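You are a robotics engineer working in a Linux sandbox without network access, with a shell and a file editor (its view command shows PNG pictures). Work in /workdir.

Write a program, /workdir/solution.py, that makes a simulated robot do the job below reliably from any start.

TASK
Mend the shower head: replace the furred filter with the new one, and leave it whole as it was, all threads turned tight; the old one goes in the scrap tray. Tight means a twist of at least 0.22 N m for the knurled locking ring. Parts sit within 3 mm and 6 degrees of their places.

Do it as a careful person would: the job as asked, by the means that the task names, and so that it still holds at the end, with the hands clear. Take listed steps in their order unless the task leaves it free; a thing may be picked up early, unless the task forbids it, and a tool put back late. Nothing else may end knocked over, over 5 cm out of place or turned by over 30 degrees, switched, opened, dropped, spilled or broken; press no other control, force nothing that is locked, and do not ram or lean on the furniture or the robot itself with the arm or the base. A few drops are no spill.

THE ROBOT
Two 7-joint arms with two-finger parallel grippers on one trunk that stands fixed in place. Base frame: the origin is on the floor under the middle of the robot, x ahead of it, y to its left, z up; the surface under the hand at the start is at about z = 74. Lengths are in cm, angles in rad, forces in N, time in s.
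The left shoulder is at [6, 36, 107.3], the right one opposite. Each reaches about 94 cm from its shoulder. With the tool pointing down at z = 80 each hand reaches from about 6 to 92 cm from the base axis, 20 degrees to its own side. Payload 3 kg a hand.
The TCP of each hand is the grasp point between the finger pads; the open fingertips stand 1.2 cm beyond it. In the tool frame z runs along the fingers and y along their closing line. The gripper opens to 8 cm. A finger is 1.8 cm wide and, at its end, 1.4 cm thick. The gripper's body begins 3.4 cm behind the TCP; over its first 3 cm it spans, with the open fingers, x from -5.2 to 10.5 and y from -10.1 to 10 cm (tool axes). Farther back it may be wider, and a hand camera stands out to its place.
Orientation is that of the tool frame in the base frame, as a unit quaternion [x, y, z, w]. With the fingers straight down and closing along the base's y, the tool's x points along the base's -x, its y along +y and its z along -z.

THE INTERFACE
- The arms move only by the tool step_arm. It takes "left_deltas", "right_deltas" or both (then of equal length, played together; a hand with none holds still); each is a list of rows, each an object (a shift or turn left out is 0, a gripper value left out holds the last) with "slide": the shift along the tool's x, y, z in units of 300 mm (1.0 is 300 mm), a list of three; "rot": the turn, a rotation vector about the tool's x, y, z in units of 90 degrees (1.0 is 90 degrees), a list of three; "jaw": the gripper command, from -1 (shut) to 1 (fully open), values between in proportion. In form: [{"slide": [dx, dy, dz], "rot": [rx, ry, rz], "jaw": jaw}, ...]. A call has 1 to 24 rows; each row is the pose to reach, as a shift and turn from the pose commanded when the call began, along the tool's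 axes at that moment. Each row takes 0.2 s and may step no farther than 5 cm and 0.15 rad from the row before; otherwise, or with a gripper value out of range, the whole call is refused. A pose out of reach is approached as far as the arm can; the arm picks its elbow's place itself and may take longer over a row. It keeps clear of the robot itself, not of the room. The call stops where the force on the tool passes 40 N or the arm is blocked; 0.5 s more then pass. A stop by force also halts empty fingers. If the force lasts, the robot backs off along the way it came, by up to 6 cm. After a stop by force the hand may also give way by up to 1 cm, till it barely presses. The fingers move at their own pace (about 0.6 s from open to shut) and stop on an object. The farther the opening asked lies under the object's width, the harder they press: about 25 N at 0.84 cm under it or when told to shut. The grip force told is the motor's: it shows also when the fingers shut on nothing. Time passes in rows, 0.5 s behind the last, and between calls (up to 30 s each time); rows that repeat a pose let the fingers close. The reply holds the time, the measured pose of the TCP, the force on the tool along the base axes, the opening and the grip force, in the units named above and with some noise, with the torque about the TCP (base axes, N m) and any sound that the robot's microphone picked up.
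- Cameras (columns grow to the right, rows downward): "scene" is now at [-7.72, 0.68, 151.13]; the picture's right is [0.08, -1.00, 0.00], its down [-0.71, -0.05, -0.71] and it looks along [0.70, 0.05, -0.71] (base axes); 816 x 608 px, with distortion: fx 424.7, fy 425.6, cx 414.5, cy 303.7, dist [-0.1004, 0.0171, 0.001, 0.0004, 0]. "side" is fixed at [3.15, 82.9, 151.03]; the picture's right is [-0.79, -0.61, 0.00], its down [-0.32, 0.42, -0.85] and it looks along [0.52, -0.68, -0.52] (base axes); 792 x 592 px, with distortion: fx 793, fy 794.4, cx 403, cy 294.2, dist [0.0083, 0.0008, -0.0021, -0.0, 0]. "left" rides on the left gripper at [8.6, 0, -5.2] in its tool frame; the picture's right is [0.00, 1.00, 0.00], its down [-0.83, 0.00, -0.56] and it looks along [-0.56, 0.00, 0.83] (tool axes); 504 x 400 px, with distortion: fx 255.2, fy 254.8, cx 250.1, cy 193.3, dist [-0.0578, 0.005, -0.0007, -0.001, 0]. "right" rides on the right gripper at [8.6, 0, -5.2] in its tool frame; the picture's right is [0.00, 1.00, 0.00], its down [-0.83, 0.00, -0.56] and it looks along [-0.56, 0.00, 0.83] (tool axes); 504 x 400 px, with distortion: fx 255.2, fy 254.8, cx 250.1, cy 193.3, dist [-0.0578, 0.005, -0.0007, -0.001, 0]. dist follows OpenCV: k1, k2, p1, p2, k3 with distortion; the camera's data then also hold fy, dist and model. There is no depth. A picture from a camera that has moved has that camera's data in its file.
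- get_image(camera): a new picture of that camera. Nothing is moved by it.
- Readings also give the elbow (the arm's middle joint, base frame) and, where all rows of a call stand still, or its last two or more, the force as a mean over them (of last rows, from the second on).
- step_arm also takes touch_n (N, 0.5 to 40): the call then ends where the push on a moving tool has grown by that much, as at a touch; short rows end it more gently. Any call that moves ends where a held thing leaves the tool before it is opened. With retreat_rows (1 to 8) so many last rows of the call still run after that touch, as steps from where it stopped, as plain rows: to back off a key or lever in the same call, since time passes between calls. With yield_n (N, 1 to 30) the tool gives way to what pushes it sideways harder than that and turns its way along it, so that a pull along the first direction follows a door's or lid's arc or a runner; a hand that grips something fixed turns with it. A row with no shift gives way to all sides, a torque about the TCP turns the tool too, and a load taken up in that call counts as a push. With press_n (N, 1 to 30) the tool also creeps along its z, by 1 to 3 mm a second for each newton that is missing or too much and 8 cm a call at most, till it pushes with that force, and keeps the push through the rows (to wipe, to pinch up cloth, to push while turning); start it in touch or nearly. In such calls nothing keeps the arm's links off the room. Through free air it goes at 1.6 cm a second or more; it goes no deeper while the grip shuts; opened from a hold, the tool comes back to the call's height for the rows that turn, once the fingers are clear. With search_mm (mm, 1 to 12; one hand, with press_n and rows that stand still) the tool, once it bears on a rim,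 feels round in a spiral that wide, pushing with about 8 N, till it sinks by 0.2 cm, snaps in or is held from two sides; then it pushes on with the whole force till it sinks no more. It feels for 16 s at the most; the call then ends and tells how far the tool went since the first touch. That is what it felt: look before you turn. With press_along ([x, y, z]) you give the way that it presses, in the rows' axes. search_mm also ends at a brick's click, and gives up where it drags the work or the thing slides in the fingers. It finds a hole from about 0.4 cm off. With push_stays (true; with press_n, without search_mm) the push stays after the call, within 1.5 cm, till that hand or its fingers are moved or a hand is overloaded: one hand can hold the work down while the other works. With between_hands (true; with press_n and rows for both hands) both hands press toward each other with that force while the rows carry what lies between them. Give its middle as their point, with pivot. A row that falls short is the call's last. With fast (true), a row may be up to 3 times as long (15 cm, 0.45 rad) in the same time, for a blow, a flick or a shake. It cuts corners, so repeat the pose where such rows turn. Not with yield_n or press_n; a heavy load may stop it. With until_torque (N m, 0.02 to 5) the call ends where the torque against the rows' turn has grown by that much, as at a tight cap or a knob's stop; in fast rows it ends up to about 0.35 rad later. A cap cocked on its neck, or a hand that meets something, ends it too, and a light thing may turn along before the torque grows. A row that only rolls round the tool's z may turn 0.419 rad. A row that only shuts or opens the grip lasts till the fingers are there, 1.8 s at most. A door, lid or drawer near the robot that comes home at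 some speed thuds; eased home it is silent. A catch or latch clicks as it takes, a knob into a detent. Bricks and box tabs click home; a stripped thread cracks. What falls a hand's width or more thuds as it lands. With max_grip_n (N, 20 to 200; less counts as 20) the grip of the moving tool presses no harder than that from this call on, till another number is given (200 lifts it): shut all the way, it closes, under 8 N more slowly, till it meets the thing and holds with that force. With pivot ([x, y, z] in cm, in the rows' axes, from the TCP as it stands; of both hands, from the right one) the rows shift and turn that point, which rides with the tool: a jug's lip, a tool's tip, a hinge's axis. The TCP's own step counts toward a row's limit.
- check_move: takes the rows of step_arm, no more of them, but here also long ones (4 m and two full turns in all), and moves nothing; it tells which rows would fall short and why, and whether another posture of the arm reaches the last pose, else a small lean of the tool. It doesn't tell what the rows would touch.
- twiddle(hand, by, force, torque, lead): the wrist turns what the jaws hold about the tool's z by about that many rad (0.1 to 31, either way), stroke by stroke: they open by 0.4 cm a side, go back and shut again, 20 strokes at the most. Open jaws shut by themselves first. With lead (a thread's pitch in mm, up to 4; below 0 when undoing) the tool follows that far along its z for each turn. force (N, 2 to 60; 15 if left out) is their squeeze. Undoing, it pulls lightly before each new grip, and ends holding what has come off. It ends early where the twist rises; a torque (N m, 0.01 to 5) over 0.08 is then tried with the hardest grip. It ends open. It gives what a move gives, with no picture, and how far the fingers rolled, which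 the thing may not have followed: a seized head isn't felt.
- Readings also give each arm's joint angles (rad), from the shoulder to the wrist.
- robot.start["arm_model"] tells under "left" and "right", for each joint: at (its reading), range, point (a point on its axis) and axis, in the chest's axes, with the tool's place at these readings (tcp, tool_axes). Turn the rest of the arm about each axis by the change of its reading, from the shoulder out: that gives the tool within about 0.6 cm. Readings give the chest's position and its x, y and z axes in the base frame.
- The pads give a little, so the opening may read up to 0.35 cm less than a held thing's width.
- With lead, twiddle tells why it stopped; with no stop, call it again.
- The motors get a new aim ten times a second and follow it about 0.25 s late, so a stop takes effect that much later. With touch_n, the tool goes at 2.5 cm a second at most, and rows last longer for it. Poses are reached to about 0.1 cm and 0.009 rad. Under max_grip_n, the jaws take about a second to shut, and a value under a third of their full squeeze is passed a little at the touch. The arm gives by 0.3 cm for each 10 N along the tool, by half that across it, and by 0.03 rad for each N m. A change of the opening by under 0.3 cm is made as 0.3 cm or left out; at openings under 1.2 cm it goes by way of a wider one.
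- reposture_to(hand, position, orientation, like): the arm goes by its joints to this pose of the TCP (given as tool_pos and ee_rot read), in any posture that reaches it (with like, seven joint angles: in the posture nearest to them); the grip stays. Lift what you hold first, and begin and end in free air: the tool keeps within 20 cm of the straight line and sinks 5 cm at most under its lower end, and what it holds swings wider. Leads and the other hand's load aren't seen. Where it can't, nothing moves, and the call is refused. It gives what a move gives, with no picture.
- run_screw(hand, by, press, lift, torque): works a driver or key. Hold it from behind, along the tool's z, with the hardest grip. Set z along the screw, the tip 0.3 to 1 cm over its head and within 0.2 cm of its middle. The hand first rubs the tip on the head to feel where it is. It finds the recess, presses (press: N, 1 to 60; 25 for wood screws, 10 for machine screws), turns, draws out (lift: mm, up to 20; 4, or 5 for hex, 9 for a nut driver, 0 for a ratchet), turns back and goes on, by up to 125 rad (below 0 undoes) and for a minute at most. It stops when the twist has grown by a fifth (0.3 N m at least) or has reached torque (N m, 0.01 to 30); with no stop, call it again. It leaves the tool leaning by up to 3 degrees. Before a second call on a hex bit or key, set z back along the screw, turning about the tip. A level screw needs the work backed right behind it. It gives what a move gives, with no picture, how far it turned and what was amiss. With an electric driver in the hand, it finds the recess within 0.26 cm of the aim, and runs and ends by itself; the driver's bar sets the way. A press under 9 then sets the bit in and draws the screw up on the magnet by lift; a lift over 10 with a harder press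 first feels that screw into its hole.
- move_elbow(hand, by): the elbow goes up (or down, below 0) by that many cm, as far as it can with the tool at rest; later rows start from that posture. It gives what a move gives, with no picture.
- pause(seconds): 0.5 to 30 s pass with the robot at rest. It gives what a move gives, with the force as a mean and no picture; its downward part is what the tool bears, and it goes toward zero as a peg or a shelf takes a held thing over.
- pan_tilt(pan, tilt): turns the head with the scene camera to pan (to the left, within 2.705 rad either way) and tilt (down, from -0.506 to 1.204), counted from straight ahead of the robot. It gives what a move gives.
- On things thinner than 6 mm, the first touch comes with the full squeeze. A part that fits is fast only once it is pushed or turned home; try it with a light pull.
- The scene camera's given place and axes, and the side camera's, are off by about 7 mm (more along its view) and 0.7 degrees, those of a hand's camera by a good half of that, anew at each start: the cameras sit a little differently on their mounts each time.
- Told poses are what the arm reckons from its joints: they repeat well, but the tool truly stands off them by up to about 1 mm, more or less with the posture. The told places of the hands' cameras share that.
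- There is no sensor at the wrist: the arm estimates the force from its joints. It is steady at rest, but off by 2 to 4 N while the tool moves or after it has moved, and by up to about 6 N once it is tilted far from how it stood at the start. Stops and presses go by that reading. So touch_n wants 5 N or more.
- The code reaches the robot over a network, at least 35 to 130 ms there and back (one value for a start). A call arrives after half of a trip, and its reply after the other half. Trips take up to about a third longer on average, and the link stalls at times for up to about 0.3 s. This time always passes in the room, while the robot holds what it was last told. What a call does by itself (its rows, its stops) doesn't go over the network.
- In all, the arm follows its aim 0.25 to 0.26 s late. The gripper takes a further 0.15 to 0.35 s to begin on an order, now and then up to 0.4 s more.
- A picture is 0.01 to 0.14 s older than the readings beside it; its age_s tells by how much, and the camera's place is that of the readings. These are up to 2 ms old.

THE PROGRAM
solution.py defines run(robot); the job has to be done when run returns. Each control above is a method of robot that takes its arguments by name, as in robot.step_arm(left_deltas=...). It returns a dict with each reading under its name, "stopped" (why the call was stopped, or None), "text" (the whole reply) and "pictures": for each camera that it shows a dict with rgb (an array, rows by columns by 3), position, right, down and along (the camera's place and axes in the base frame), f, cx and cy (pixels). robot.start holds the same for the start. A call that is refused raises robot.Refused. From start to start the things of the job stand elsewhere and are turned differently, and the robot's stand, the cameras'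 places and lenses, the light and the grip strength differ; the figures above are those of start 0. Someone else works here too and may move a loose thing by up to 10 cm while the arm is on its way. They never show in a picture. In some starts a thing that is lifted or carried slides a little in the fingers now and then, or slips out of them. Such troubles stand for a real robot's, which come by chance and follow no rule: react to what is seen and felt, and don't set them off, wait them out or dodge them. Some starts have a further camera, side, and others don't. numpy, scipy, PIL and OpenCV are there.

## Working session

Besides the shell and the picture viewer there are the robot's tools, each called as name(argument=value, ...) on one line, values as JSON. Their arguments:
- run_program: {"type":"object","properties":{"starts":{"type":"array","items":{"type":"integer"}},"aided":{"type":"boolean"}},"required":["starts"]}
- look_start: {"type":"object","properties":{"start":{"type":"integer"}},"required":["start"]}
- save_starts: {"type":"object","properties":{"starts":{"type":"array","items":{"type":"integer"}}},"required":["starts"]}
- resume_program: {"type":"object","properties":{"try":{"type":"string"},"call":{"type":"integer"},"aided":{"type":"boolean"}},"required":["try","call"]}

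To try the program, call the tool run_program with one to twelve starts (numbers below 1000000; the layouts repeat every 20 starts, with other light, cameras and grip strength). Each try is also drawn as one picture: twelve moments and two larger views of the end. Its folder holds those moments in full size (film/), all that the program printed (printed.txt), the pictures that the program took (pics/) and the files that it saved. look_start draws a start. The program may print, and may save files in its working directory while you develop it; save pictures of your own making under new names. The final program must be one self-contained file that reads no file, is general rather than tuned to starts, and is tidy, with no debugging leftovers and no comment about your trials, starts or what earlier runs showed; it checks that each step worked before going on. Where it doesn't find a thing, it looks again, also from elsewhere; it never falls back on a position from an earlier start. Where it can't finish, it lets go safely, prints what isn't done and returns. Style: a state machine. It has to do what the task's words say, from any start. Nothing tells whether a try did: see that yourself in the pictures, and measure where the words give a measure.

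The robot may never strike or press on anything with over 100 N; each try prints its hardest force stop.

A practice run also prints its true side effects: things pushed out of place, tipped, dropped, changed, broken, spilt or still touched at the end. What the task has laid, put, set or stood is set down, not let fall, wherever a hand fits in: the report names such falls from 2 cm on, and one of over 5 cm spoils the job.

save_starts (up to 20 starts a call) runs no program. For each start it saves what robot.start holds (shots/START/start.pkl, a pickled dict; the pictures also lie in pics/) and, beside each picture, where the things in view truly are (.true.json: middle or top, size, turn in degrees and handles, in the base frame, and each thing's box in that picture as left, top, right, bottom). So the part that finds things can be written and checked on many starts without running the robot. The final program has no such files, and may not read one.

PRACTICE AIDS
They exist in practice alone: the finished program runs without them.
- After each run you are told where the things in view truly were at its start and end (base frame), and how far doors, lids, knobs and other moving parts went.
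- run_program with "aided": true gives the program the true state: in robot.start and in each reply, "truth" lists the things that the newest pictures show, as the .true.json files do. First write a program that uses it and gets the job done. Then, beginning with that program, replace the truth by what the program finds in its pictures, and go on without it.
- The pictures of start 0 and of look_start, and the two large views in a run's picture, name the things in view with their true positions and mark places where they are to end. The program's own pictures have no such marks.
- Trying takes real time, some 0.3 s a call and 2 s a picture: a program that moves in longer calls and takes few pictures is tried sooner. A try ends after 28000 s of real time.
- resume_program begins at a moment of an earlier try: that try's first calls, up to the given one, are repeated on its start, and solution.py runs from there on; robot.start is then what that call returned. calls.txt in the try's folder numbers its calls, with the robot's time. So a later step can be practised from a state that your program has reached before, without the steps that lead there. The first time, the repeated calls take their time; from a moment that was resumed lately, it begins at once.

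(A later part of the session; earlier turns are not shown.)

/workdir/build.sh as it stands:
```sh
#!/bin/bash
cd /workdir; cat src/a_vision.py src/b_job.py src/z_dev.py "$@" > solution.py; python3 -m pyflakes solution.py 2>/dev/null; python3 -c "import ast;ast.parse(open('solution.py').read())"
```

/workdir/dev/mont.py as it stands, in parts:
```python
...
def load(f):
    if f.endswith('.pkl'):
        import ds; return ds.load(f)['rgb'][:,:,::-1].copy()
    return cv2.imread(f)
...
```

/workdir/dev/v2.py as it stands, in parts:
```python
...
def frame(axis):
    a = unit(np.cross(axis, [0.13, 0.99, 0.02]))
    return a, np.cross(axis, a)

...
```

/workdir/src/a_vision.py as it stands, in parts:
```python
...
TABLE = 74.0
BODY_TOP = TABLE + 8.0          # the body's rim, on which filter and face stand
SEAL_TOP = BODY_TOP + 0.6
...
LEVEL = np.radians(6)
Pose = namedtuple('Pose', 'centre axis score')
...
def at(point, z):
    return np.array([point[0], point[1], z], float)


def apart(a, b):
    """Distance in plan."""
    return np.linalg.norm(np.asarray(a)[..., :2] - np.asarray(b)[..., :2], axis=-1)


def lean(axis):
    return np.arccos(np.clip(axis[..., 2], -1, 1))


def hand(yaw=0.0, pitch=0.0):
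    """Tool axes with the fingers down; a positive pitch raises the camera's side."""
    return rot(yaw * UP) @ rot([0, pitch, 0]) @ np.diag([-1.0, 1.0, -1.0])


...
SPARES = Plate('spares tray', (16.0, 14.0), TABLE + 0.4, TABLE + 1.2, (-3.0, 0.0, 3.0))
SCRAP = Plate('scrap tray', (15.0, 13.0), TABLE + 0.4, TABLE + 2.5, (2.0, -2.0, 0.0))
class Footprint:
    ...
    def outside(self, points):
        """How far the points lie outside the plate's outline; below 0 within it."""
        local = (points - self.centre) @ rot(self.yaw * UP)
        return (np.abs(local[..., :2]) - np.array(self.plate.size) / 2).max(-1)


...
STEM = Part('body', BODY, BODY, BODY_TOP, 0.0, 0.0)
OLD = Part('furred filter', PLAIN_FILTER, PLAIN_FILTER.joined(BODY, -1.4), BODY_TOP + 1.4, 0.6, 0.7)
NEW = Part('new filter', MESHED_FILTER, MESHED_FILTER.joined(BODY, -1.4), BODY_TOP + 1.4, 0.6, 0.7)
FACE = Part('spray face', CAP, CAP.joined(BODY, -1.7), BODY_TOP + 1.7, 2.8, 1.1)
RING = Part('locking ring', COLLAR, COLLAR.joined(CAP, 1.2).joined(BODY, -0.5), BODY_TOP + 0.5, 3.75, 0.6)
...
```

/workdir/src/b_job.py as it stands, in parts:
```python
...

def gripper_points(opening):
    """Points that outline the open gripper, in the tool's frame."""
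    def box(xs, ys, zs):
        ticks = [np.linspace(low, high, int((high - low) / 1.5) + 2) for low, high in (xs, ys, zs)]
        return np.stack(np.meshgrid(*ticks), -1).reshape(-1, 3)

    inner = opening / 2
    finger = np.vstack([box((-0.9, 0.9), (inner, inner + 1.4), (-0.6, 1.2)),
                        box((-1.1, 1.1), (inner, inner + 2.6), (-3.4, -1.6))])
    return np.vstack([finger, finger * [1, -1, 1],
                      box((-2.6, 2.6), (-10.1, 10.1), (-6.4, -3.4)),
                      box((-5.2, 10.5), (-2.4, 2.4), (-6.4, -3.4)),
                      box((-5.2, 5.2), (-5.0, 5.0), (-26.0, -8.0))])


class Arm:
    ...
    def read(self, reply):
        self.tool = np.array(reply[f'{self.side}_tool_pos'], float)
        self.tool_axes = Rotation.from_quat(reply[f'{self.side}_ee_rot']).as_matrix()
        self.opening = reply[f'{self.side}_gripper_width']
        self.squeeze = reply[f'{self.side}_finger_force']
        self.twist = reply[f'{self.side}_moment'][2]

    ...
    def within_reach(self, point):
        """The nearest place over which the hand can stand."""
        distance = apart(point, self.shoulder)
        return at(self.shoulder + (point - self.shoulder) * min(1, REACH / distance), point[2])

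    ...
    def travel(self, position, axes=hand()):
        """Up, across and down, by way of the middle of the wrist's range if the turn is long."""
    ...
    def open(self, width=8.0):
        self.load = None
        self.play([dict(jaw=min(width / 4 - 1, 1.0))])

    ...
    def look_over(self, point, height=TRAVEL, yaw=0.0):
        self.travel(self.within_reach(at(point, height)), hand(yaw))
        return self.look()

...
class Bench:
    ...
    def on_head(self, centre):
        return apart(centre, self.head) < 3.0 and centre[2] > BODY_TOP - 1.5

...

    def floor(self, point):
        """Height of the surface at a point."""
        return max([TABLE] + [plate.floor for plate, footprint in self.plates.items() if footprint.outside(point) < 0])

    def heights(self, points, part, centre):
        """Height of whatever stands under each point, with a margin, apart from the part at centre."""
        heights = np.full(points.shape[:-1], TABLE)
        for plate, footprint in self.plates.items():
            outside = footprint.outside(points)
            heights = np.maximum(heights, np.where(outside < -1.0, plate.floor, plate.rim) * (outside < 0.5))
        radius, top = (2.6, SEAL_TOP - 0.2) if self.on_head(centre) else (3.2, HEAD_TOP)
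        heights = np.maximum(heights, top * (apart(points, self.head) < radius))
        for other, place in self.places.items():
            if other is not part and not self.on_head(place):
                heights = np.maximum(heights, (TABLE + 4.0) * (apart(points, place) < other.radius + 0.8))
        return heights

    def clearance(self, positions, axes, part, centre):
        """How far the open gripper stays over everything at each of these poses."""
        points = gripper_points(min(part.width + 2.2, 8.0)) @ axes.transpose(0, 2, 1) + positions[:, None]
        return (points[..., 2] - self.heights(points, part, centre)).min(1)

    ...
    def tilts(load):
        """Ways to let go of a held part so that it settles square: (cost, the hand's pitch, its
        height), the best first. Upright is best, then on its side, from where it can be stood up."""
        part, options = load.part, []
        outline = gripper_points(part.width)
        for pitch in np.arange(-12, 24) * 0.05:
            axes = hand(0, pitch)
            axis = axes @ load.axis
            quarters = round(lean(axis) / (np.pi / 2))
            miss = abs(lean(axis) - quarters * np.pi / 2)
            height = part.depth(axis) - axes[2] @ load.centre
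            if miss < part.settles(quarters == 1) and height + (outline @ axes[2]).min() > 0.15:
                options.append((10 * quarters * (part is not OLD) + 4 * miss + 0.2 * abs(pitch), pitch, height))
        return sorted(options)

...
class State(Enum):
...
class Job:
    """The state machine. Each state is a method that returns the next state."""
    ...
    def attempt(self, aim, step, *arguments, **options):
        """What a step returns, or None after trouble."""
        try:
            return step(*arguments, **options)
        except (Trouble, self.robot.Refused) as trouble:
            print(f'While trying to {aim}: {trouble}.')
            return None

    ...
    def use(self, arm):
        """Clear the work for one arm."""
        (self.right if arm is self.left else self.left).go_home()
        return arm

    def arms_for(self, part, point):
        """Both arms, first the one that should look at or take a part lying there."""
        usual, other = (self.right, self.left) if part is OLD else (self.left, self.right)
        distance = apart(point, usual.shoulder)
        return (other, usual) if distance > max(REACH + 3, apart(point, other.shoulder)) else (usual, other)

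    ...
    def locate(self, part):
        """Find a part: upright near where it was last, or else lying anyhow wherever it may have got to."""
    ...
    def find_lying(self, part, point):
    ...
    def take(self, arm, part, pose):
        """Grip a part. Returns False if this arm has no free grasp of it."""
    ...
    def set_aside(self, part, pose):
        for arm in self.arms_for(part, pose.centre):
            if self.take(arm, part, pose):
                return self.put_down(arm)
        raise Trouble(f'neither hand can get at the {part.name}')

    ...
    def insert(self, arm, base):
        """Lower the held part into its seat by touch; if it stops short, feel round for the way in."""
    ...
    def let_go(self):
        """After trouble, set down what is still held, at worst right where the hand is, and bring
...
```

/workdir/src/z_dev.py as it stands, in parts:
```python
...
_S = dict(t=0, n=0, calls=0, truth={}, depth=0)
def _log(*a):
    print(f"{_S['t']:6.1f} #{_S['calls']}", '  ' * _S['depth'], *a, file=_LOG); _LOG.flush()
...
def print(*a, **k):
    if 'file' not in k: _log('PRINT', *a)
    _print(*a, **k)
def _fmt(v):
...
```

```bash
cd /workdir && cat > dev/lg.sh <<'EOF'
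#!/bin/bash
# lg.sh run from to [width]
awk -v a=$2 -v b=$3 '$1>=a && $1<=b' runs/$1/log.txt | grep -v "= find_nozzles\|= is_upright\| \. \(left\|right\) {'max_grip\|^[ 0-9.#]*< \|= stands_level" | cut -c1-${4:-190}
EOF
chmod +x dev/lg.sh; grep -n "INJECT" runs/032_start35/log.txt; dev/lg.sh 032_start35 255 400 | head -120
```

```text
54: 111.8 #67      INJECT DROP ('locking ring', False)
108: 153.0 #101      INJECT DROP ('spray face', False)
162: 201.2 #138      INJECT DROP ('furred filter', False)
217: 250.7 #169        INJECT DROP ('new filter', False)
 256.3 #175        pic 34 left body [54.6, -4.7, 79.2] t0 | new [62.2, 37.3, 75.4] t180 | face [41.9, -13.0, 75.7] t0 | ring [41.9, 4.5, 74.8] t0
 256.3 #175        = fit_upright view  [60.84  9.2  75.8 ] 2 -> [Pose([58.34  9.93 75.8 ] lean 0 head 0 s 0.30), Pose([62.18  6.97 75.8 ] lean 0 head 0 s 0.24), Pose([58.5   7.03 75.8 ] lean
 256.3 #175        = fit_upright view  [60.84  9.2  75.8 ] 12 -> [Pose([58.01  9.6  75.8 ] lean 0 head 0 s 0.30), Pose([62.18  6.32 75.8 ] lean 0 head 0 s 0.24), Pose([58.51  7.03 75.8 ] lea
 256.3 #175      PRINT Searching for the new filter.
 256.3 #175      > find_lying  new filter [60.84  9.2  74.4 ]
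 257.7 #177        pic 35 left body [54.6, -4.7, 79.2] t0 | new [62.2, 37.3, 75.4] t180 | face [41.9, -13.0, 75.7] t0 | ring [41.9, 4.5, 74.8] t0
 260.4 #179        pic 36 left body [54.6, -4.7, 79.2] t0 | new [62.2, 37.3, 75.4] t180 | face [41.9, -13.0, 75.7] t0 | ring [41.9, 4.5, 74.8] t0
 265.0 #181        pic 37 left body [54.6, -4.7, 79.2] t0 | new [62.2, 37.3, 75.4] t180 | face [41.9, -13.0, 75.7] t0 | ring [41.9, 4.5, 74.8] t0 | fur [68.4, -45.1, 75.5] t90
 265.0 #181        = fit_lying [view, view, view] new filter [60.84  9.2  74.4 ] -> Pose([59.29  9.95 74.03] lean 113 head 174 s 0.38)
 265.0 #181    > take  left new filter Pose([59.29  9.95 74.03] lean 113 head 174 s 0.38)
 265.0 #181      = choose -> None
 265.0 #181    > take  right new filter Pose([59.29  9.95 74.03] lean 113 head 174 s 0.38)
 265.0 #181      = choose -> None
 265.0 #181    ! fit_filter neither hand can get at the new filter
 265.0 #181  PRINT While trying to fit the new filter: neither hand can get at the new filter.
 265.0 #181  > let_go 
 272.7 #183  > fit_filter 
 272.7 #183    > locate  new filter
 272.7 #183      > find_standing  new filter [59.29  9.95 74.03]
 276.0 #186        pic 38 left body [54.6, -4.7, 79.2] t0 | new [62.2, 37.3, 75.4] t180 | face [41.9, -13.0, 75.7] t0 | ring [41.9, 4.5, 74.8] t0
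 276.0 #186        = fit_upright view  [59.29  9.95 75.8 ] 2 -> [Pose([60.43  7.52 75.8 ] lean 0 head 0 s 0.22), Pose([57.06  9.66 75.8 ] lean 0 head 0 s 0.17), Pose([58.08 11.3  75.8 ] lean
 276.0 #186        = fit_upright view  [59.29  9.95 75.8 ] 12 -> [Pose([66.24 10.29 75.8 ] lean 0 head 0 s 0.23), Pose([60.4   6.86 75.8 ] lean 0 head 0 s 0.21), Pose([60.3   3.81 75.8 ] lea
 276.0 #186      PRINT Searching for the new filter.
 276.0 #186      > find_lying  new filter [59.29  9.95 74.4 ]
 277.4 #188        pic 39 left body [54.6, -4.7, 79.2] t0 | new [62.2, 37.3, 75.4] t180 | face [41.9, -13.0, 75.7] t0 | ring [41.9, 4.5, 74.8] t0
 280.1 #190        pic 40 left body [54.6, -4.7, 79.2] t0 | new [62.2, 37.3, 75.4] t180 | face [41.9, -13.0, 75.7] t0 | ring [41.9, 4.5, 74.8] t0
 284.6 #192        pic 41 left body [54.6, -4.7, 79.2] t0 | new [62.2, 37.3, 75.4] t180 | face [41.9, -13.0, 75.7] t0 | ring [41.9, 4.5, 74.8] t0 | fur [68.4, -45.1, 75.5] t90
 284.6 #192        = fit_lying [view, view, view] new filter [59.29  9.95 74.4 ] -> None
 295.2 #195      pic 42 scene body [54.6, -4.7, 79.2] t0 | new [62.2, 37.3, 75.4] t180 | face [41.9, -13.0, 75.7] t0 | ring [41.9, 4.5, 74.8] t0 | fur [68.4, -45.1, 75.5] t90
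 295.2 #195      = changes  view -> [[ 29.23 -54.47  74.  ], [61.23 -4.97 74.  ], [ 14.23 -40.47  74.  ]]
 295.2 #195      > find_lying  new filter [61.23 -4.97 74.  ]
 299.5 #197        pic 43 left body [54.6, -4.7, 79.2] t0 | new [62.2, 37.3, 75.4] t180 | face [41.9, -13.0, 75.7] t0 | ring [41.9, 4.5, 74.8] t0 | fur [68.4, -45.1, 75.5] t90
 302.1 #199        pic 44 left body [54.6, -4.7, 79.2] t0 | new [62.2, 37.3, 75.4] t180 | face [41.9, -13.0, 75.7] t0 | ring [41.9, 4.5, 74.8] t0 | fur [68.4, -45.1, 75.5] t90
 307.4 #201        pic 45 left body [54.6, -4.7, 79.2] t0 | new [62.2, 37.3, 75.4] t180 | face [41.9, -13.0, 75.7] t0 | ring [41.9, 4.5, 74.8] t0 | fur [68.4, -45.1, 75.5] t90
 307.4 #201        = fit_lying [view, view, view] new filter [61.23 -4.97 74.  ] -> None
 307.4 #201      > find_lying  new filter [ 36.23 -35.47  74.  ]
 315.4 #202        . left {} [43.14, -27.06, 89.98] F [1.4, -0.2, -1.3] M [0.0, 0.1, -0.07] w 8.02 0.1 left hand out of reach, approached as far as the arm can: row 8 (row 8: the arm would m
 315.4 #202        ! find_lying the left arm falls short by 11 cm
 315.4 #202      ! locate the left arm falls short by 11 cm
 315.4 #202    ! fit_filter the left arm falls short by 11 cm
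 315.4 #202  PRINT While trying to fit the new filter: the left arm falls short by 11 cm.
 315.4 #202  > let_go 
 316.9 #204  > fit_filter 
 316.9 #204    > locate  new filter
 316.9 #204      > find_standing  new filter [59.29  9.95 74.03]
 320.4 #207        pic 46 left body [54.6, -4.7, 79.2] t0 | new [62.2, 37.3, 75.4] t180 | face [41.9, -13.0, 75.7] t0 | ring [41.9, 4.5, 74.8] t0 | fur [68.4, -45.1, 75.5] t90
 320.4 #207        = fit_upright view  [59.29  9.95 75.8 ] 2 -> [Pose([56.83  9.5  75.8 ] lean 0 head 0 s 0.23), Pose([60.52  7.76 75.8 ] lean 0 head 0 s 0.19), Pose([60.2  10.89 75.8 ] lean
 320.4 #207        = fit_upright view  [59.29  9.95 75.8 ] 12 -> [Pose([66.24 10.54 75.8 ] lean 0 head 0 s 0.24), Pose([56.83  9.51 75.8 ] lean 0 head 0 s 0.23), Pose([60.58  6.69 75.8 ] lea
 320.4 #207      PRINT Searching for the new filter.
 320.4 #207      > find_lying  new filter [59.29  9.95 74.4 ]
 321.8 #209        pic 47 left body [54.6, -4.7, 79.2] t0 | new [62.2, 37.3, 75.4] t180 | face [41.9, -13.0, 75.7] t0 | ring [41.9, 4.5, 74.8] t0 | fur [68.4, -45.1, 75.5] t90
 324.5 #211        pic 48 left body [54.6, -4.7, 79.2] t0 | new [62.2, 37.3, 75.4] t180 | face [41.9, -13.0, 75.7] t0 | ring [41.9, 4.5, 74.8] t0 | fur [68.4, -45.1, 75.5] t90
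 328.9 #213        pic 49 left body [54.6, -4.7, 79.2] t0 | new [62.2, 37.3, 75.4] t180 | face [41.9, -13.0, 75.7] t0 | ring [41.9, 4.5, 74.8] t0 | fur [68.4, -45.1, 75.5] t90
 328.9 #213        = fit_lying [view, view, view] new filter [59.29  9.95 74.4 ] -> None
 337.9 #216      pic 50 scene body [54.6, -4.7, 79.2] t0 | new [62.2, 37.3, 75.4] t180 | face [41.9, -13.0, 75.7] t0 | ring [41.9, 4.5, 74.8] t0 | fur [68.4, -45.1, 75.5] t90
 337.9 #216      = changes  view -> [[ 29.73 -53.47  74.  ], [61.23 -4.97 74.  ], [ 14.23 -40.47  74.  ]]
 337.9 #216      > find_lying  new filter [61.23 -4.97 74.  ]
 341.4 #218        pic 51 left body [54.6, -4.7, 79.2] t0 | new [62.2, 37.3, 75.4] t180 | face [41.9, -13.0, 75.7] t0 | ring [41.9, 4.5, 74.8] t0 | fur [68.4, -45.1, 75.5] t90
 344.1 #220        pic 52 left body [54.6, -4.7, 79.2] t0 | new [62.2, 37.3, 75.4] t180 | face [41.9, -13.0, 75.7] t0 | ring [41.9, 4.5, 74.8] t0 | fur [68.4, -45.1, 75.5] t90
 348.6 #222        pic 53 left body [54.6, -4.7, 79.2] t0 | new [62.2, 37.3, 75.4] t180 | face [41.9, -13.0, 75.7] t0 | ring [41.9, 4.5, 74.8] t0 | fur [68.4, -45.1, 75.5] t90
 348.6 #222        = fit_lying [view, view, view] new filter [61.23 -4.97 74.  ] -> Pose([59.3  -2.98 77.34] lean 155 head 23 s 0.36)
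 354.9 #224        pic 54 left body [54.6, -4.7, 79.2] t0 | new [62.2, 37.3, 75.4] t180 | face [41.9, -13.0, 75.7] t0 | ring [41.9, 4.5, 74.8] t0 | fur [68.4, -45.1, 75.5] t90
 357.6 #226        pic 55 left body [54.6, -4.7, 79.2] t0 | new [62.2, 37.3, 75.4] t180 | face [41.9, -13.0, 75.7] t0 | ring [41.9, 4.5, 74.8] t0 | fur [68.4, -45.1, 75.5] t90
 360.2 #228        pic 56 left body [54.6, -4.7, 79.2] t0 | new [62.2, 37.3, 75.4] t180 | face [41.9, -13.0, 75.7] t0 | ring [41.9, 4.5, 74.8] t0 | fur [68.4, -45.1, 75.5] t90
 360.2 #228        = fit_lying [view, view, view] new filter [59.3  -2.98 74.  ] -> None
 360.2 #228      > find_lying  new filter [36.23 46.03 74.  ]
 369.8 #230        pic 57 left body [54.6, -4.7, 79.2] t0 | new [62.2, 37.3, 75.4] t180 | face [41.9, -13.0, 75.7] t0 | ring [41.9, 4.5, 74.8] t0 | fur [68.4, -45.1, 75.5] t90
 372.5 #232        pic 58 left body [54.6, -4.7, 79.2] t0 | new [62.2, 37.3, 75.4] t180 | face [41.9, -13.0, 75.7] t0 | ring [41.9, 4.5, 74.8] t0 | fur [68.4, -45.1, 75.5] t90
 377.0 #234        pic 59 left body [54.6, -4.7, 79.2] t0 | new [62.2, 37.3, 75.4] t180 | face [41.9, -13.0, 75.7] t0 | ring [41.9, 4.5, 74.8] t0 | fur [68.4, -45.1, 75.5] t90
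 377.0 #234        = fit_lying [view, view, view] new filter [36.23 46.03 74.  ] -> None
 377.0 #234      > find_lying  new filter [18.73 40.53 74.  ]
 385.7 #235        . left {} [30.2, 44.18, 90.09] F [0.1, -0.1, 0.9] M [0.05, -0.1, 0.02] w 8.02 0.0 left hand out of reach, approached as far as the arm can: row 4 (row 4: joint 2, 4 at its
 385.7 #235        ! find_lying the left arm falls short by 12 cm
 385.7 #235      ! locate the left arm falls short by 12 cm
 385.7 #235    ! fit_filter the left arm falls short by 12 cm
 385.7 #235  PRINT While trying to fit the new filter: the left arm falls short by 12 cm.
 385.7 #235  > let_go 
 387.2 #237  > fit_filter 
 387.2 #237    > locate  new filter
 387.2 #237      > find_standing  new filter [59.29  9.95 74.03]
 391.1 #240        pic 60 left body [54.6, -4.7, 79.2] t0 | new [62.2, 37.3, 75.4] t180 | face [41.9, -13.0, 75.7] t0 | ring [41.9, 4.5, 74.8] t0 | fur [68.4, -45.1, 75.5] t90
 391.1 #240        = fit_upright view  [59.29  9.95 75.8 ] 2 -> [Pose([57.65  9.04 75.8 ] lean 0 head 0 s 0.27), Pose([59.67 12.27 75.8 ] lean 0 head 0 s 0.24), Pose([57.76 11.94 75.8 ] lean
 391.1 #240        = fit_upright view  [59.29  9.95 75.8 ] 12 -> [Pose([54.3   7.86 75.8 ] lean 0 head 0 s 0.29), Pose([57.65  9.04 75.8 ] lean 0 head 0 s 0.27), Pose([52.58 -0.62 75.8 ] lea
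 391.1 #240      PRINT Searching for the new filter.
 391.1 #240      > find_lying  new filter [59.29  9.95 74.4 ]
 392.6 #242        pic 61 left body [54.6, -4.7, 79.2] t0 | new [62.2, 37.3, 75.4] t180 | face [41.9, -13.0, 75.7] t0 | ring [41.9, 4.5, 74.8] t0 | fur [68.4, -45.1, 75.5] t90
 395.3 #244        pic 62 left body [54.6, -4.7, 79.2] t0 | new [62.2, 37.3, 75.4] t180 | face [41.9, -13.0, 75.7] t0 | ring [41.9, 4.5, 74.8] t0 | fur [68.4, -45.1, 75.5] t90
 399.7 #246        pic 63 left body [54.6, -4.7, 79.2] t0 | new [62.2, 37.3, 75.4] t180 | face [41.9, -13.0, 75.7] t0 | ring [41.9, 4.5, 74.8] t0 | fur [68.4, -45.1, 75.5] t90
 399.7 #246        = fit_lying [view, view, view] new filter [59.29  9.95 74.4 ] -> None
```

```bash
cd /workdir && cat > dev/lg.sh <<'EOF'
#!/bin/bash
# lg.sh run from to [width]
awk -v a=$2 -v b=$3 '$1>=a && $1<=b' runs/$1/log.txt | grep -v "= find_nozzles\|= is_upright\| \. \(left\|right\) {'max_grip\|^[ 0-9.#]*< \|= stands_level\|> let_go\|> locate\|^[ 0-9.#]*! " | python3 -c "
import sys,re
seen={}
for l in sys.stdin:
    l=l.rstrip()
    m=re.match(r'(.*pic \d+ \w+) ?(.*)',l)
    if m:
        new=[]
        for it in m.group(2).split(' | '):
            if it and seen.get(it.split()[0])!=it: seen[it.split()[0]]=it; new.append(it)
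        l=m.group(1)+' '+' | '.join(new)
    l=re.sub(r'\), Pose.*',')',l); l=re.sub(r' +',' ',l).replace('lean 0 head 0 ','').replace('[view, view, view] ','').replace('view ','')
    print(l[:${4:-170}])
"
EOF
dev/lg.sh 032_start35 195 240; echo ----; grep -n "INJECT" runs/032_start3[678]/log.txt | cut -c1-90; echo; dev/lg.sh 032_start38 195 290 | head -50
```

```text
 195.7 #135 pic 24 right body [54.6, -4.7, 79.2] t0 | new [63.2, 16.2, 75.8] t0 | face [41.9, -13.0, 75.7] t0 | ring [41.9, 4.5, 74.8] t0 | fur [54.6, -4.7, 83.4] t0
 198.0 #136 . right {'touch_n': 10} [54.69, -4.64, 84.16] F [0.6, 0.0, 1.4] M [-0.09, 0.08, 0.11] w 5.21 0.2
 199.8 #137 > find_scrap_tray right
 201.2 #138 INJECT DROP ('furred filter', False)
 203.7 #139 . right {} [56.58, -26.07, 90.06] F [1.1, 1.3, 2.1] M [-0.1, 0.25, -0.06] w 3.99 0.1 heard: thud, thud
 203.7 #139 PRINT While trying to put the furred filter in the scrap tray: the furred filter left the fingers.
 205.6 #141 > scrap_filter
 205.6 #141 > find_standing furred filter [ 56.58 -26.07 89.36]
 207.2 #144 pic 25 right fur [68.4, -45.1, 75.5] t90
 207.2 #144 = fit_upright [ 56.58 -26.07 75.8 ] 2 -> [Pose([ 58.03 -25.52 75.8 ] s 0.28)
 207.2 #144 = fit_upright [ 56.58 -26.07 75.8 ] 12 -> [Pose([ 58.03 -25.52 75.8 ] s 0.28)
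 207.2 #144 PRINT Searching for the furred filter.
 207.2 #144 > find_lying furred filter [ 56.58 -26.07 74.4 ]
 208.4 #146 pic 26 right 
 211.0 #148 pic 27 right 
 215.5 #150 pic 28 right 
 215.5 #150 = fit_lying furred filter [ 56.58 -26.07 74.4 ] -> Pose([ 54.96 -23.87 73.22] lean 158 head -45 s 0.38)
 221.3 #152 pic 29 right 
 223.9 #154 pic 30 right 
 226.6 #156 pic 31 right 
 226.6 #156 = fit_lying furred filter [ 54.96 -23.87 74.4 ] -> Pose([ 58.32 -26.24 73.81] lean 102 head -145 s 0.36)
 226.6 #156 > take right furred filter Pose([ 58.32 -26.24 73.81] lean 102 head -145 s 0.36)
 226.6 #156 = choose -> None
 226.6 #156 > fit_filter
 226.6 #156 > find_standing new filter [62.98 16.53 75.8 ]
 238.1 #161 pic 32 left 
 238.1 #161 = fit_upright [62.98 16.53 75.8 ] 2 -> [Pose([63.13 16.26 75.8 ] s 0.62)
 238.1 #161 > take left new filter Pose([63.13 16.26 75.8 ] s 0.62)
 238.1 #162 = choose -> Grasp([63.13 16.26 76.5 ] z [ 0. 0. -1.] y [0. 1. 0.])
----
runs/032_start36/log.txt:54: 111.4 #68      INJECT DROP ('locking ring', False)
runs/032_start36/log.txt:88: 130.9 #85      INJECT DROP ('spray face', False)
runs/032_start36/log.txt:147: 185.5 #127      INJECT DROP ('furred filter', False)
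runs/032_start36/log.txt:208: 243.8 #164        INJECT DROP ('new filter', False)
runs/032_start37/log.txt:54: 114.4 #67      INJECT DROP ('locking ring', False)
runs/032_start37/log.txt:97: 137.5 #87      INJECT DROP ('spray face', False)
runs/032_start37/log.txt:149: 183.5 #115      INJECT DROP ('furred filter', False)
runs/032_start37/log.txt:259: 295.8 #187      INJECT DROP ('new filter', True)
runs/032_start37/log.txt:319: 341.3 #224        INJECT DROP ('spray face', True)
runs/032_start37/log.txt:382: 388.2 #261        INJECT DROP ('locking ring', True)
runs/032_start38/log.txt:53: 112.2 #65      INJECT DROP ('locking ring', False)
runs/032_start38/log.txt:117: 169.9 #106      INJECT DROP ('spray face', False)
runs/032_start38/log.txt:242: 271.0 #196      INJECT DROP ('furred filter', False)
runs/032_start38/log.txt:334: 389.0 #263        INJECT DROP ('new filter', True)
runs/032_start38/log.txt:396: 435.9 #300        INJECT DROP ('spray face', True)
runs/032_start38/log.txt:458: 486.8 #337        INJECT DROP ('locking ring', True)

 197.6 #127 > remove_face
 197.6 #127 > find_standing spray face [59.13 10.44 75.68]
 199.5 #130 pic 25 left body [77.8, 1.9, 79.2] t0 | new [69.5, 24.4, 75.8] t0 | face [59.1, 10.4, 75.7] t0 | ring [48.9, 2.9, 74.8] t0 | fur [77.9, 2.0, 83.4] t0
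 199.5 #130 = fit_upright [59.13 10.44 75.7 ] 2 -> [Pose([59.14 10.56 75.7 ] s 0.52)
 199.5 #130 > scrap_filter
 199.5 #130 > find_standing furred filter [77.95 1.98 83.4 ]
 208.1 #135 pic 26 right 
 208.1 #135 = fit_upright [77.95 1.98 83.4 ] 1.50 -> [Pose([77.93 2.07 83.4 ] s 0.59)
 208.1 #135 > take right furred filter Pose([77.93 2.07 83.4 ] s 0.59)
 208.1 #136 check right hand would fall short: row 1, 2, 3 (row 1: the arm is stretched; short by 0.7 cm and 0.0 rad; no clear posture reaches the last pose from here; it
 208.1 #137 check right hand would fall short: row 1, 2, 3 (row 1: the arm is stretched; short by 0.7 cm and 0.087 rad; no clear posture reaches the last pose from here; 
 208.1 #138 check right hand would fall short: row 1, 2, 3 (row 1: the arm is stretched; short by 0.7 cm and 0.07 rad; no clear posture reaches the last pose from here; i
 208.1 #139 check right hand would fall short: row 1, 2, 3 (row 1: the arm is stretched; short by 0.7 cm and 0.122 rad; no clear posture reaches the last pose from here; 
 208.1 #140 check right hand would fall short: row 1, 2, 3 (row 1: the arm is stretched; short by 0.7 cm and 0.122 rad; no clear posture reaches the last pose from here; 
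 208.1 #141 check right hand would fall short: row 1, 2, 3 (row 1: the arm is stretched; short by 0.7 cm and 0.192 rad; no clear posture reaches the last pose from here; 
 208.1 #142 check right hand would fall short: row 1, 2, 3 (row 1: the arm is stretched; short by 0.7 cm and 0.209 rad; no clear posture reaches the last pose from here; 
 208.1 #143 = choose -> Grasp([77.93 2.07 84.1 ] z [ 0.3 0. -0.96] y [0. 1. 0.])
 215.4 #147 pic 27 right 
 217.7 #148 . right {'touch_n': 10} [77.89, 2.19, 84.12] F [-1.5, -0.4, 2.3] M [0.15, -0.12, 0.13] w 5.21 0.1
 219.4 #149 PRINT While trying to put the furred filter in the scrap tray: the fingers did not close on the furred filter.
 223.2 #152 > scrap_filter
 223.2 #152 > find_standing furred filter [77.93 2.07 83.4 ]
 225.5 #155 pic 28 right fur [77.9, 1.8, 83.4] t0
 225.5 #155 = fit_upright [77.93 2.07 83.4 ] 1.50 -> [Pose([77.9 1.96 83.4 ] s 0.58)
 225.5 #155 > take right furred filter Pose([77.9 1.96 83.4 ] s 0.58)
 225.5 #156 check right hand would fall short: row 1, 2, 3 (row 1: the arm is stretched; short by 2.6 cm and 0.262 rad; no clear posture reaches the last pose from here)
 225.5 #157 check right hand would fall short: row 1, 2, 3 (row 1: the arm is stretched; short by 0.6 cm and 0.279 rad; no clear posture reaches the last pose from here; 
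 225.5 #158 check right hand would fall short: row 1, 2, 3 (row 1: the arm is stretched; short by 0.6 cm and 0.279 rad; no clear posture reaches the last pose from here; 
 225.5 #159 = choose -> Grasp([77.9 1.96 84.1 ] z [ 0.29 -0.07 -0.96] y [0.25 0.97 0. ])
 232.6 #163 pic 29 right 
 235.0 #164 . right {'touch_n': 10} [77.9, 1.98, 84.06] F [-0.6, -0.3, 2.5] M [0.18, -0.1, 0.26] w 5.21 0.0
 236.6 #165 PRINT While trying to put the furred filter in the scrap tray: the fingers did not close on the furred filter.
 240.0 #168 > scrap_filter
 240.0 #168 > find_standing furred filter [77.9 1.96 83.4 ]
 242.1 #171 pic 30 right body [77.9, 1.9, 79.2] t0 | fur [77.8, 1.9, 83.4] t0
 242.1 #171 = fit_upright [77.9 1.96 83.4 ] 1.50 -> [Pose([77.87 2. 83.4 ] s 0.62)
 242.1 #171 > take right furred filter Pose([77.87 2. 83.4 ] s 0.62)
 242.1 #172 check right hand would fall short: row 1, 2, 3 (row 1: the arm is stretched; short by 2.5 cm and 0.332 rad; no clear posture reaches the last pose from here)
 242.1 #173 = choose -> Grasp([77.87 2. 84.1 ] z [ 0.29 0.07 -0.96] y [-0.25 0.97 0. ])
 248.9 #177 pic 31 right 
 251.4 #178 . right {'touch_n': 10} [78.02, 2.1, 84.08] F [-1.9, -0.5, 2.3] M [-0.01, -0.27, 0.32] w 5.21 0.0
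 253.3 #179 PRINT While trying to put the furred filter in the scrap tray: the fingers did not close on the furred filter.
 256.5 #182 > scrap_filter
 256.5 #182 > find_standing furred filter [77.87 2. 83.4 ]
 258.8 #185 pic 32 right 
 258.8 #185 = fit_upright [77.87 2. 83.4 ] 1.50 -> [Pose([77.87 2.02 83.4 ] s 0.62)
 258.8 #185 > take right furred filter Pose([77.87 2.02 83.4 ] s 0.62)
 258.8 #186 check right hand would fall short: row 1, 2, 3 (row 1: the arm is stretched; short by 2.7 cm and 0.349 rad; no clear posture reaches the last pose from here)
 258.8 #187 check right hand would fall short: row 1, 2, 3 (row 1: the arm is stretched; short by 0.6 cm and 0.349 rad; no clear posture reaches the last pose from here; 
 258.8 #188 check right hand would fall short: row 1, 2, 3 (row 1: the arm is stretched; short by 0.7 cm and 0.349 rad; no clear posture reaches the last pose from here; 
```

View /workdir/runs/032_start35/film.png

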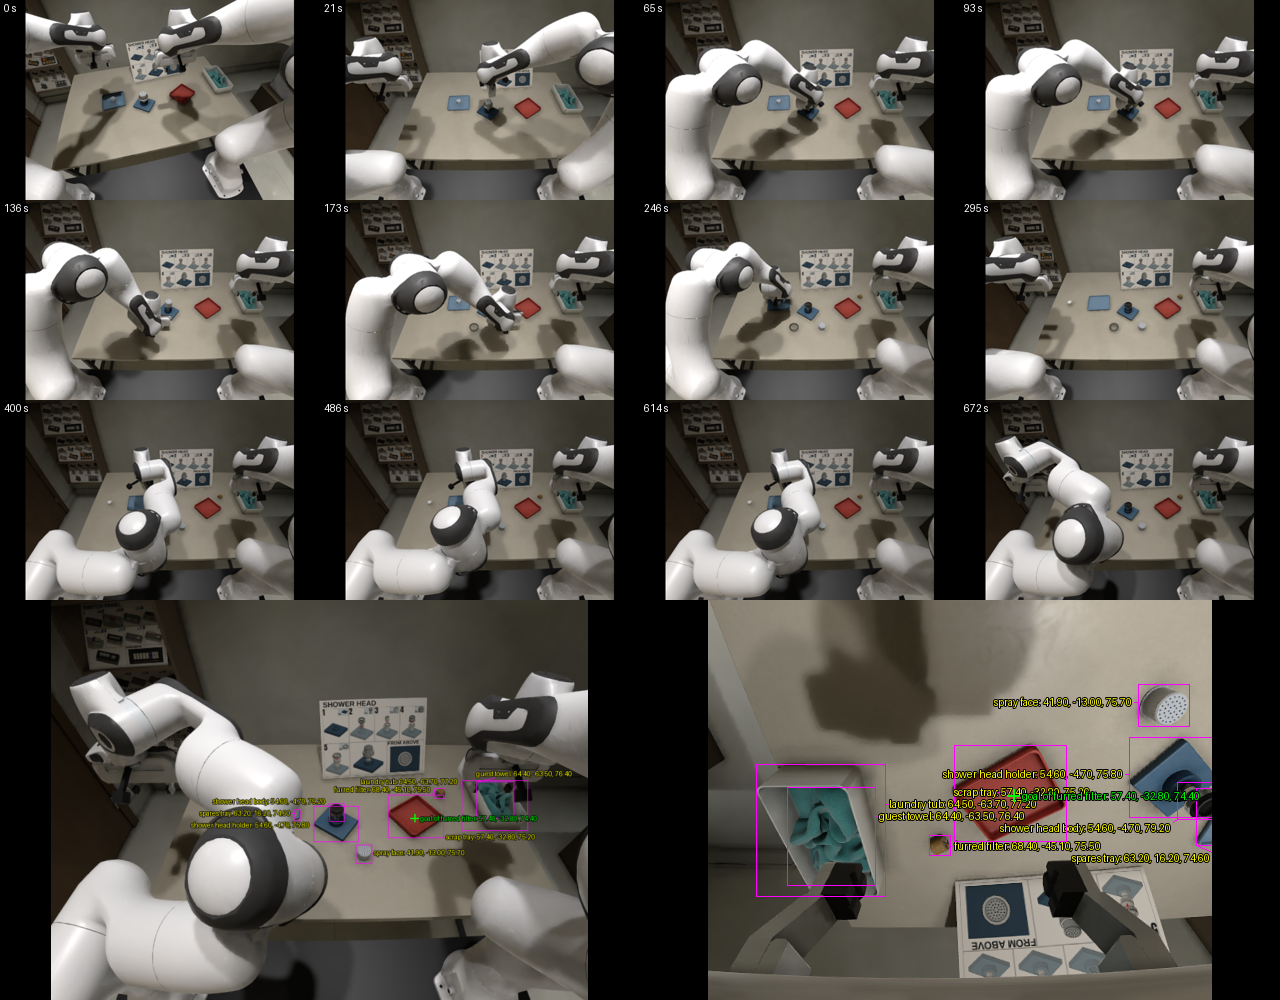

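```bash
cd /workdir && grep -H "left the tool" runs/*/log.txt runs/*/printed.txt 2>/dev/null | cut -c1-250 | head -20; grep "max_grip" runs/032_start38/log.txt | awk '$1>215 && $1<275' | cut -c1-160; dev/lg.sh 032_start38 258 400 | grep -v "check \|pic .*[tf] $" | cut -c1-140 | head -60
```

```text
runs/011_start4/log.txt:   >> 165.9 stopped in row 7 (left hand): the held thing left the tool; the commanded pose is now the measured one
runs/023_start15/log.txt:   >> 180.5 stopped in row 4 (left hand): the held thing left the tool; the commanded pose is now the measured one
runs/023_start23/log.txt:   >> 102.2 heard: thud | stopped in row 4 (left hand): the held thing left the tool; the commanded pose is now the measured one
runs/023_start27/log.txt:   >> 84.2 stopped in row 4 (left hand): the held thing left the tool; the commanded pose is now the measured one
runs/028_start15/log.txt: 116.5 #66      . left {} [54.56, -4.57, 90.0] F [-0.4, -1.2, 0.0] M [0.1, 0.14, 0.06] w 0.52 0.0 stopped in row 4 (left hand): the held thing left the tool; the commanded pose is now the measured one
runs/031_start15/log.txt: 230.0 #158        . left {} [35.84, -10.78, 84.82] F [-0.4, -1.2, -0.1] M [-0.01, -0.02, -0.09] w 2.0 0.0 stopped in row 6 (left hand): the held thing left the tool; the commanded pose is now the measured one
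runs/031_start33/log.txt: 237.1 #176        . left {} [61.26, 15.78, 83.5] F [-0.2, 2.0, -2.2] M [-0.04, 0.02, -0.02] w 1.98 0.0 stops so far: 1, the hardest at 40 N | stopped in row 5 (left hand): the held thing left the tool; the commanded pose is 
runs/031_start34/log.txt: 262.4 #183        . left {} [49.29, 3.55, 83.42] F [0.1, -1.3, -2.1] M [0.03, -0.09, 0.11] w 3.38 0.1 stopped in row 6 (left hand): the held thing left the tool; the commanded pose is now the measured one
 219.4 #149      . right {'max_grip_n': 30} [77.91, 2.17, 84.08] F [-1.9, 0.2, 2.2] M [0.29, -0.18, 0.15] w 3.63 22.0 
 236.6 #165      . right {'max_grip_n': 30} [77.9, 2.0, 84.09] F [-0.5, -0.5, 2.3] M [0.21, -0.13, 0.25] w 3.53 22.2 
 253.3 #179      . right {'max_grip_n': 30} [78.01, 2.1, 84.09] F [-1.8, -0.5, 2.3] M [-0.01, -0.28, 0.33] w 3.53 21.9 
 269.5 #195      . right {'max_grip_n': 30} [77.92, 2.07, 84.41] F [-2.6, -0.4, 6.5] M [-0.01, -0.32, 0.24] w 2.92 22.0 
 258.8 #185 pic 32 right body [77.9, 1.9, 79.2] t0 | new [69.5, 24.4, 75.8] t0 | face [59.1, 10.4, 75.7] t0 | ring [48.9, 2.9, 74.8] t0 | fu
 258.8 #185 = fit_upright [77.87 2. 83.4 ] 1.50 -> [Pose([77.87 2.02 83.4 ] s 0.62)
 258.8 #185 > take right furred filter Pose([77.87 2.02 83.4 ] s 0.62)
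 258.8 #189 = choose -> Grasp([77.87 2.02 84.1 ] z [ 0.26 -0.14 -0.96] y [0.48 0.88 0. ])
 268.3 #194 . right {'touch_n': 10} [77.9, 1.98, 84.17] F [-0.8, -0.4, 2.8] M [0.09, -0.22, 0.18] w 5.21 0.0
 269.5 #195 > find_scrap_tray right
 271.0 #196 INJECT DROP ('furred filter', False)
 272.8 #197 . right {} [72.86, -7.4, 90.02] F [-0.9, 1.0, 2.8] M [0.13, -0.08, 0.1] w 4.01 0.1 heard: thud
 272.8 #197 PRINT While trying to put the furred filter in the scrap tray: the furred filter left the fingers.
 274.8 #199 > scrap_filter
 274.8 #199 > find_standing furred filter [72.76 -7.39 89.33]
 276.7 #202 pic 34 right body [77.8, 1.9, 79.2] t0 | face [56.5, 11.1, 75.7] t0 | fur [65.0, 9.9, 75.4] t0
 276.7 #202 = fit_upright [72.76 -7.39 75.4 ] 2 -> [Pose([73.45 -7.77 75.4 ] s 0.19)
 276.7 #202 = fit_upright [72.76 -7.39 75.4 ] 12 -> [Pose([78.6 -2.58 75.4 ] s 0.30)
 276.7 #202 PRINT Searching for the furred filter.
 276.7 #202 > find_lying furred filter [72.76 -7.39 74. ]
 285.5 #208 = fit_lying furred filter [72.76 -7.39 74. ] -> None
 293.9 #211 pic 38 scene 
 293.9 #211 = changes -> [[83.1 2.45 74. ], [86.6 2.45 74. ], [63.6 9.95 74. ]]
 293.9 #211 > find_lying furred filter [83.1 2.45 75.8 ]
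 304.8 #217 = fit_lying furred filter [83.1 2.45 75.8 ] -> None
 304.8 #217 > find_lying furred filter [86.6 2.45 74. ]
 319.3 #223 = fit_lying furred filter [86.6 2.45 74. ] -> None
 319.3 #223 > find_lying furred filter [63.6 9.95 74. ]
 338.6 #231 = fit_lying furred filter [63.6 9.95 74. ] -> Pose([65. 10.12 75.31] lean 179 head -3 s 0.57)
 338.6 #231 > take right furred filter Pose([65. 10.12 75.31] lean 179 head -3 s 0.57)
 338.6 #232 = choose -> Grasp([64.98 10.12 76.01] z [-0. -0. -1.] y [ 0. 1. -0.])
 352.7 #237 . right {'touch_n': 10} [64.94, 10.14, 76.01] F [-0.4, -0.3, 2.6] M [0.21, -0.14, 0.2] w 5.21 0.0
 354.0 #238 > find_scrap_tray right
 358.6 #241 pic 49 right fur [67.9, -17.0, 89.5] t0
 358.6 #241 = find_plate scrap tray [ 67.85 -16.8 74. ] 12 -> scrap tray [ 68.1 -17.05 74. ] 92
 358.6 #241 > put_down right [[ 68.1 -17.05 74.4 ]]
 358.6 #242 = choose -> Grasp([ 68.08 -17.05 76.54] z [ 0. 0. -1.] y [0. 1. 0.])
 364.5 #245 . right {'touch_n': 5} [68.1, -17.02, 76.36] F [-1.0, -0.5, 3.8] M [0.2, -0.35, 0.24] w 2.94 22.6 stopped in row 14 (right hand)
 368.1 #248 > scrap_filter
 368.1 #248 > find_standing furred filter [ 68.12 -17.02 75.66]
 370.1 #251 pic 50 right fur [68.1, -17.2, 75.8] t0
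 370.1 #251 = fit_upright [ 68.12 -17.02 75.8 ] 2 -> [Pose([ 68.11 -16.96 75.8 ] s 0.53)
 370.1 #251 > fit_filter
 370.1 #251 > find_standing new filter [69.35 24.2 75.8 ]
 378.0 #256 = fit_upright [69.35 24.2 75.8 ] 2 -> [Pose([69.51 24.52 75.8 ] s 0.62)
 378.0 #256 > take left new filter Pose([69.51 24.52 75.8 ] s 0.62)
 378.0 #257 = choose -> Grasp([69.51 24.52 76.5 ] z [ 0. 0. -1.] y [0. 1. 0.])
 387.3 #262 . left {'touch_n': 10} [69.49, 24.5, 76.41] F [-0.2, 0.8, 0.1] M [-0.08, -0.22, -0.02] w 5.19 0.0
 389.0 #263 > insert left body
 389.0 #263 > find_head left body
 389.0 #263 INJECT DROP ('new filter', True)
 391.8 #264 . left {} [69.45, 24.45, 86.58] F [0.6, 0.7, 0.3] M [-0.11, -0.14, -0.19] w 3.99 0.2 heard: thud
 391.8 #264 PRINT While trying to fit the new filter: the new filter left the fingers.
 394.9 #267 > fit_filter
 394.9 #267 > find_standing new filter [69.45 24.45 85.88]
 396.4 #270 = fit_upright [69.45 24.45 75.8 ] 2 -> [Pose([69.46 24.57 75.8 ] s 0.61)
 396.4 #270 > take left new filter Pose([69.46 24.57 75.8 ] s 0.61)
 396.4 #271 = choose -> Grasp([69.46 24.57 76.5 ] z [ 0. 0. -1.] y [0. 1. 0.])
```

```bash
cd /workdir && cat > dev/ed.py <<'EOF'
class Ed:
    def __init__(s, p): s.p = p; s.s = open(p).read()
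    def rep(s, a, b, cnt=1):
        assert s.s.count(a) == cnt, (a, s.s.count(a)); s.s = s.s.replace(a, b)
    def between(s, a, b, new):
        i = s.s.index(a); j = s.s.index(b, i); s.s = s.s[:i] + new + s.s[j:]
    def save(s): open(s.p, 'w').write(s.s)
EOF
python3 - <<'EOF'
import sys; sys.path.insert(0,'dev')
from ed import Ed
e=Ed('src/a_vision.py')
e.rep("BODY_TOP + 1.4, 0.6, 0.7)","BODY_TOP + 1.4, 0.6, 0.8)",2)
e.save()
e=Ed('src/b_job.py')
e.rep('''def gripper_points(opening):
    """Points that outline the open gripper, in the tool's frame."""''','''def gripper_points(width):
    """Points, in the tool's frame, that outline the gripper as it closes on a part of this width."""''')
e.rep('''    inner = opening / 2
    finger = np.vstack([box((-0.9, 0.9), (inner, inner + 1.4), (-0.6, 1.2)),
                        box((-1.1, 1.1), (inner, inner + 2.6), (-3.4, -1.6))])''','''    inner = width / 2
    finger = np.vstack([box((-0.9, 0.9), (inner, inner + 2.5), (-0.6, 1.2)),
                        box((-1.1, 1.1), (inner, inner + 3.7), (-3.4, -1.6))])''')
e.rep("gripper_points(min(part.width + 2.2, 8.0))","gripper_points(part.width)")
e.rep('"""How far the open gripper stays','"""How far the gripper stays')
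e.rep("(2.6, SEAL_TOP - 0.2)","(2.6, SEAL_TOP + 0.15)")
e.rep('''        """Height of the surface at a point."""
        return max([TABLE] + [plate.floor for plate, footprint in self.plates.items() if footprint.outside(point) < 0])
''','''        """Height of the surface under each point."""
        return np.max([np.where(footprint.outside(points) < 0, plate.floor, TABLE)
                       for plate, footprint in self.plates.items()], 0)
''')
e.rep("def floor(self, point):","def floor(self, points):")
e.save()
EOF
cat > dev/collect.py <<'EOF'
_NAMES = {NEW: 'new filter', OLD: 'furred filter', FACE: 'spray face', RING: 'knurled locking ring'}
_TR = {}
def _collect(job):
    robot, bench = job.robot, job.bench
    rng = np.random.default_rng(int(abs(robot.start['left_tool_pos'][0] * 1000)))
    state = State.SURVEY
    for _ in range(20):
        if state is State.SCRAP_FILTER: break
        state = job.attempt('x', getattr(job, state.name.lower())) or job.let_go() or state
    def truth(part):
        d = _pk.load(open(f"{_S['n']:03d}.pkl", 'rb'))
        return next((t for t in d['truth'] if t['name'] == _NAMES[part] and 'centre' in t), None)
    samples, parts, t0 = [], [OLD, NEW, FACE, RING], _time.time()
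    poses = {}
    while _time.time() - t0 < 1300 and parts:
        part = parts.pop(0)
        try:
            pose = poses.get(part) or job.locate(part)
            arm = job.arms_for(part, pose.centre)[0]
            if not job.take(arm, part, pose): _log('COLLECT no grasp'); continue
            where = [bench.head, bench.head, bench.plates[SPARES].centre, bench.plates[SCRAP].centre, pose.centre][rng.integers(5)] + np.r_[rng.normal(size=2) * 2, 0]
            where = arm.within_reach(where)
            h = 92 if apart(where, bench.head) < 14 else rng.uniform(82, 86)
            arm.travel(at(where, h), hand(rng.uniform(-.5, .5), rng.uniform(-.3, .8)))
            if arm.load: arm.open()
            bench.places[part] = where
            job.robot.pause(seconds=2)
            sample = dict(part=part.name, wide=[], close=[], last=where)
            t = None
            for k, v in enumerate([where - [10, 0, 0], None, None]):
                if k: 
                    c = np.array(t['centre']) if t else np.array([55, 0, 0.])
                    v = np.array([[42, 62][k - 1], 35 * np.clip(round(c[1] / 35), -1, 1), 0])
                    if t and not -10 < c[0] - v[0] < 30: continue
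                v[0] = max(v[0], 42)
                a = job.use(job.left if v[1] > 0 else job.right)
                a.look_over(v, TABLE + 28); sample['wide'].append(_S['n']); t = t or truth(part)
            if t is None or t['centre'][2] < 73 or t['centre'][0] < 35: _log('COLLECT lost', t and t['centre']); continue
            c = np.array(t['centre']); point = c + np.r_[rng.normal(size=2) * 0.7, 0]
            point = at(point, BODY_TOP + 1 if bench.on_head(c) else bench.floor(point))
            n = _S['n']; pose = job.find_lying(part, point)
            sample.update(close=list(range(n + 1, n + 4)), point=point, truth=t, plates={p.name: (f.centre, f.yaw) for p, f in bench.plates.items()},
                          head=bench.head, places={p.name: v for p, v in bench.places.items()})
            samples.append(sample); _pk.dump(samples, open('samples.pkl', 'wb'))
            _log('COLLECT', part.name, c, 't', t['tilt'], _fmt(pose))
            if pose is None: continue
            bench.places[part] = pose.centre
            for k in range(5):
                if apart(pose.centre, bench.head) > 10 and (lean(pose.axis) < LEVEL or part is OLD and k): break
                try: job.set_aside(part, pose)
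                except Trouble as e: _log('COLLECT trouble', e); job.let_go()
                pose = job.locate(part); t = truth(part)
                _log('COLLECT   step', t and t['centre'], t and t['tilt'], _fmt(pose))
            poses[part] = pose; parts.append(part)
        except (Trouble, robot.Refused) as e:
            _log('COLLECT gave up', part.name, e); job.let_go()
_real_print = print
def print(*a, **k):
    if 'file' in k: _real_print(*a, **k)
    else: _log('PRINT', *a)
Job.run = _collect
EOF
./build.sh dev/collect.py
```

```text
(no output)
```

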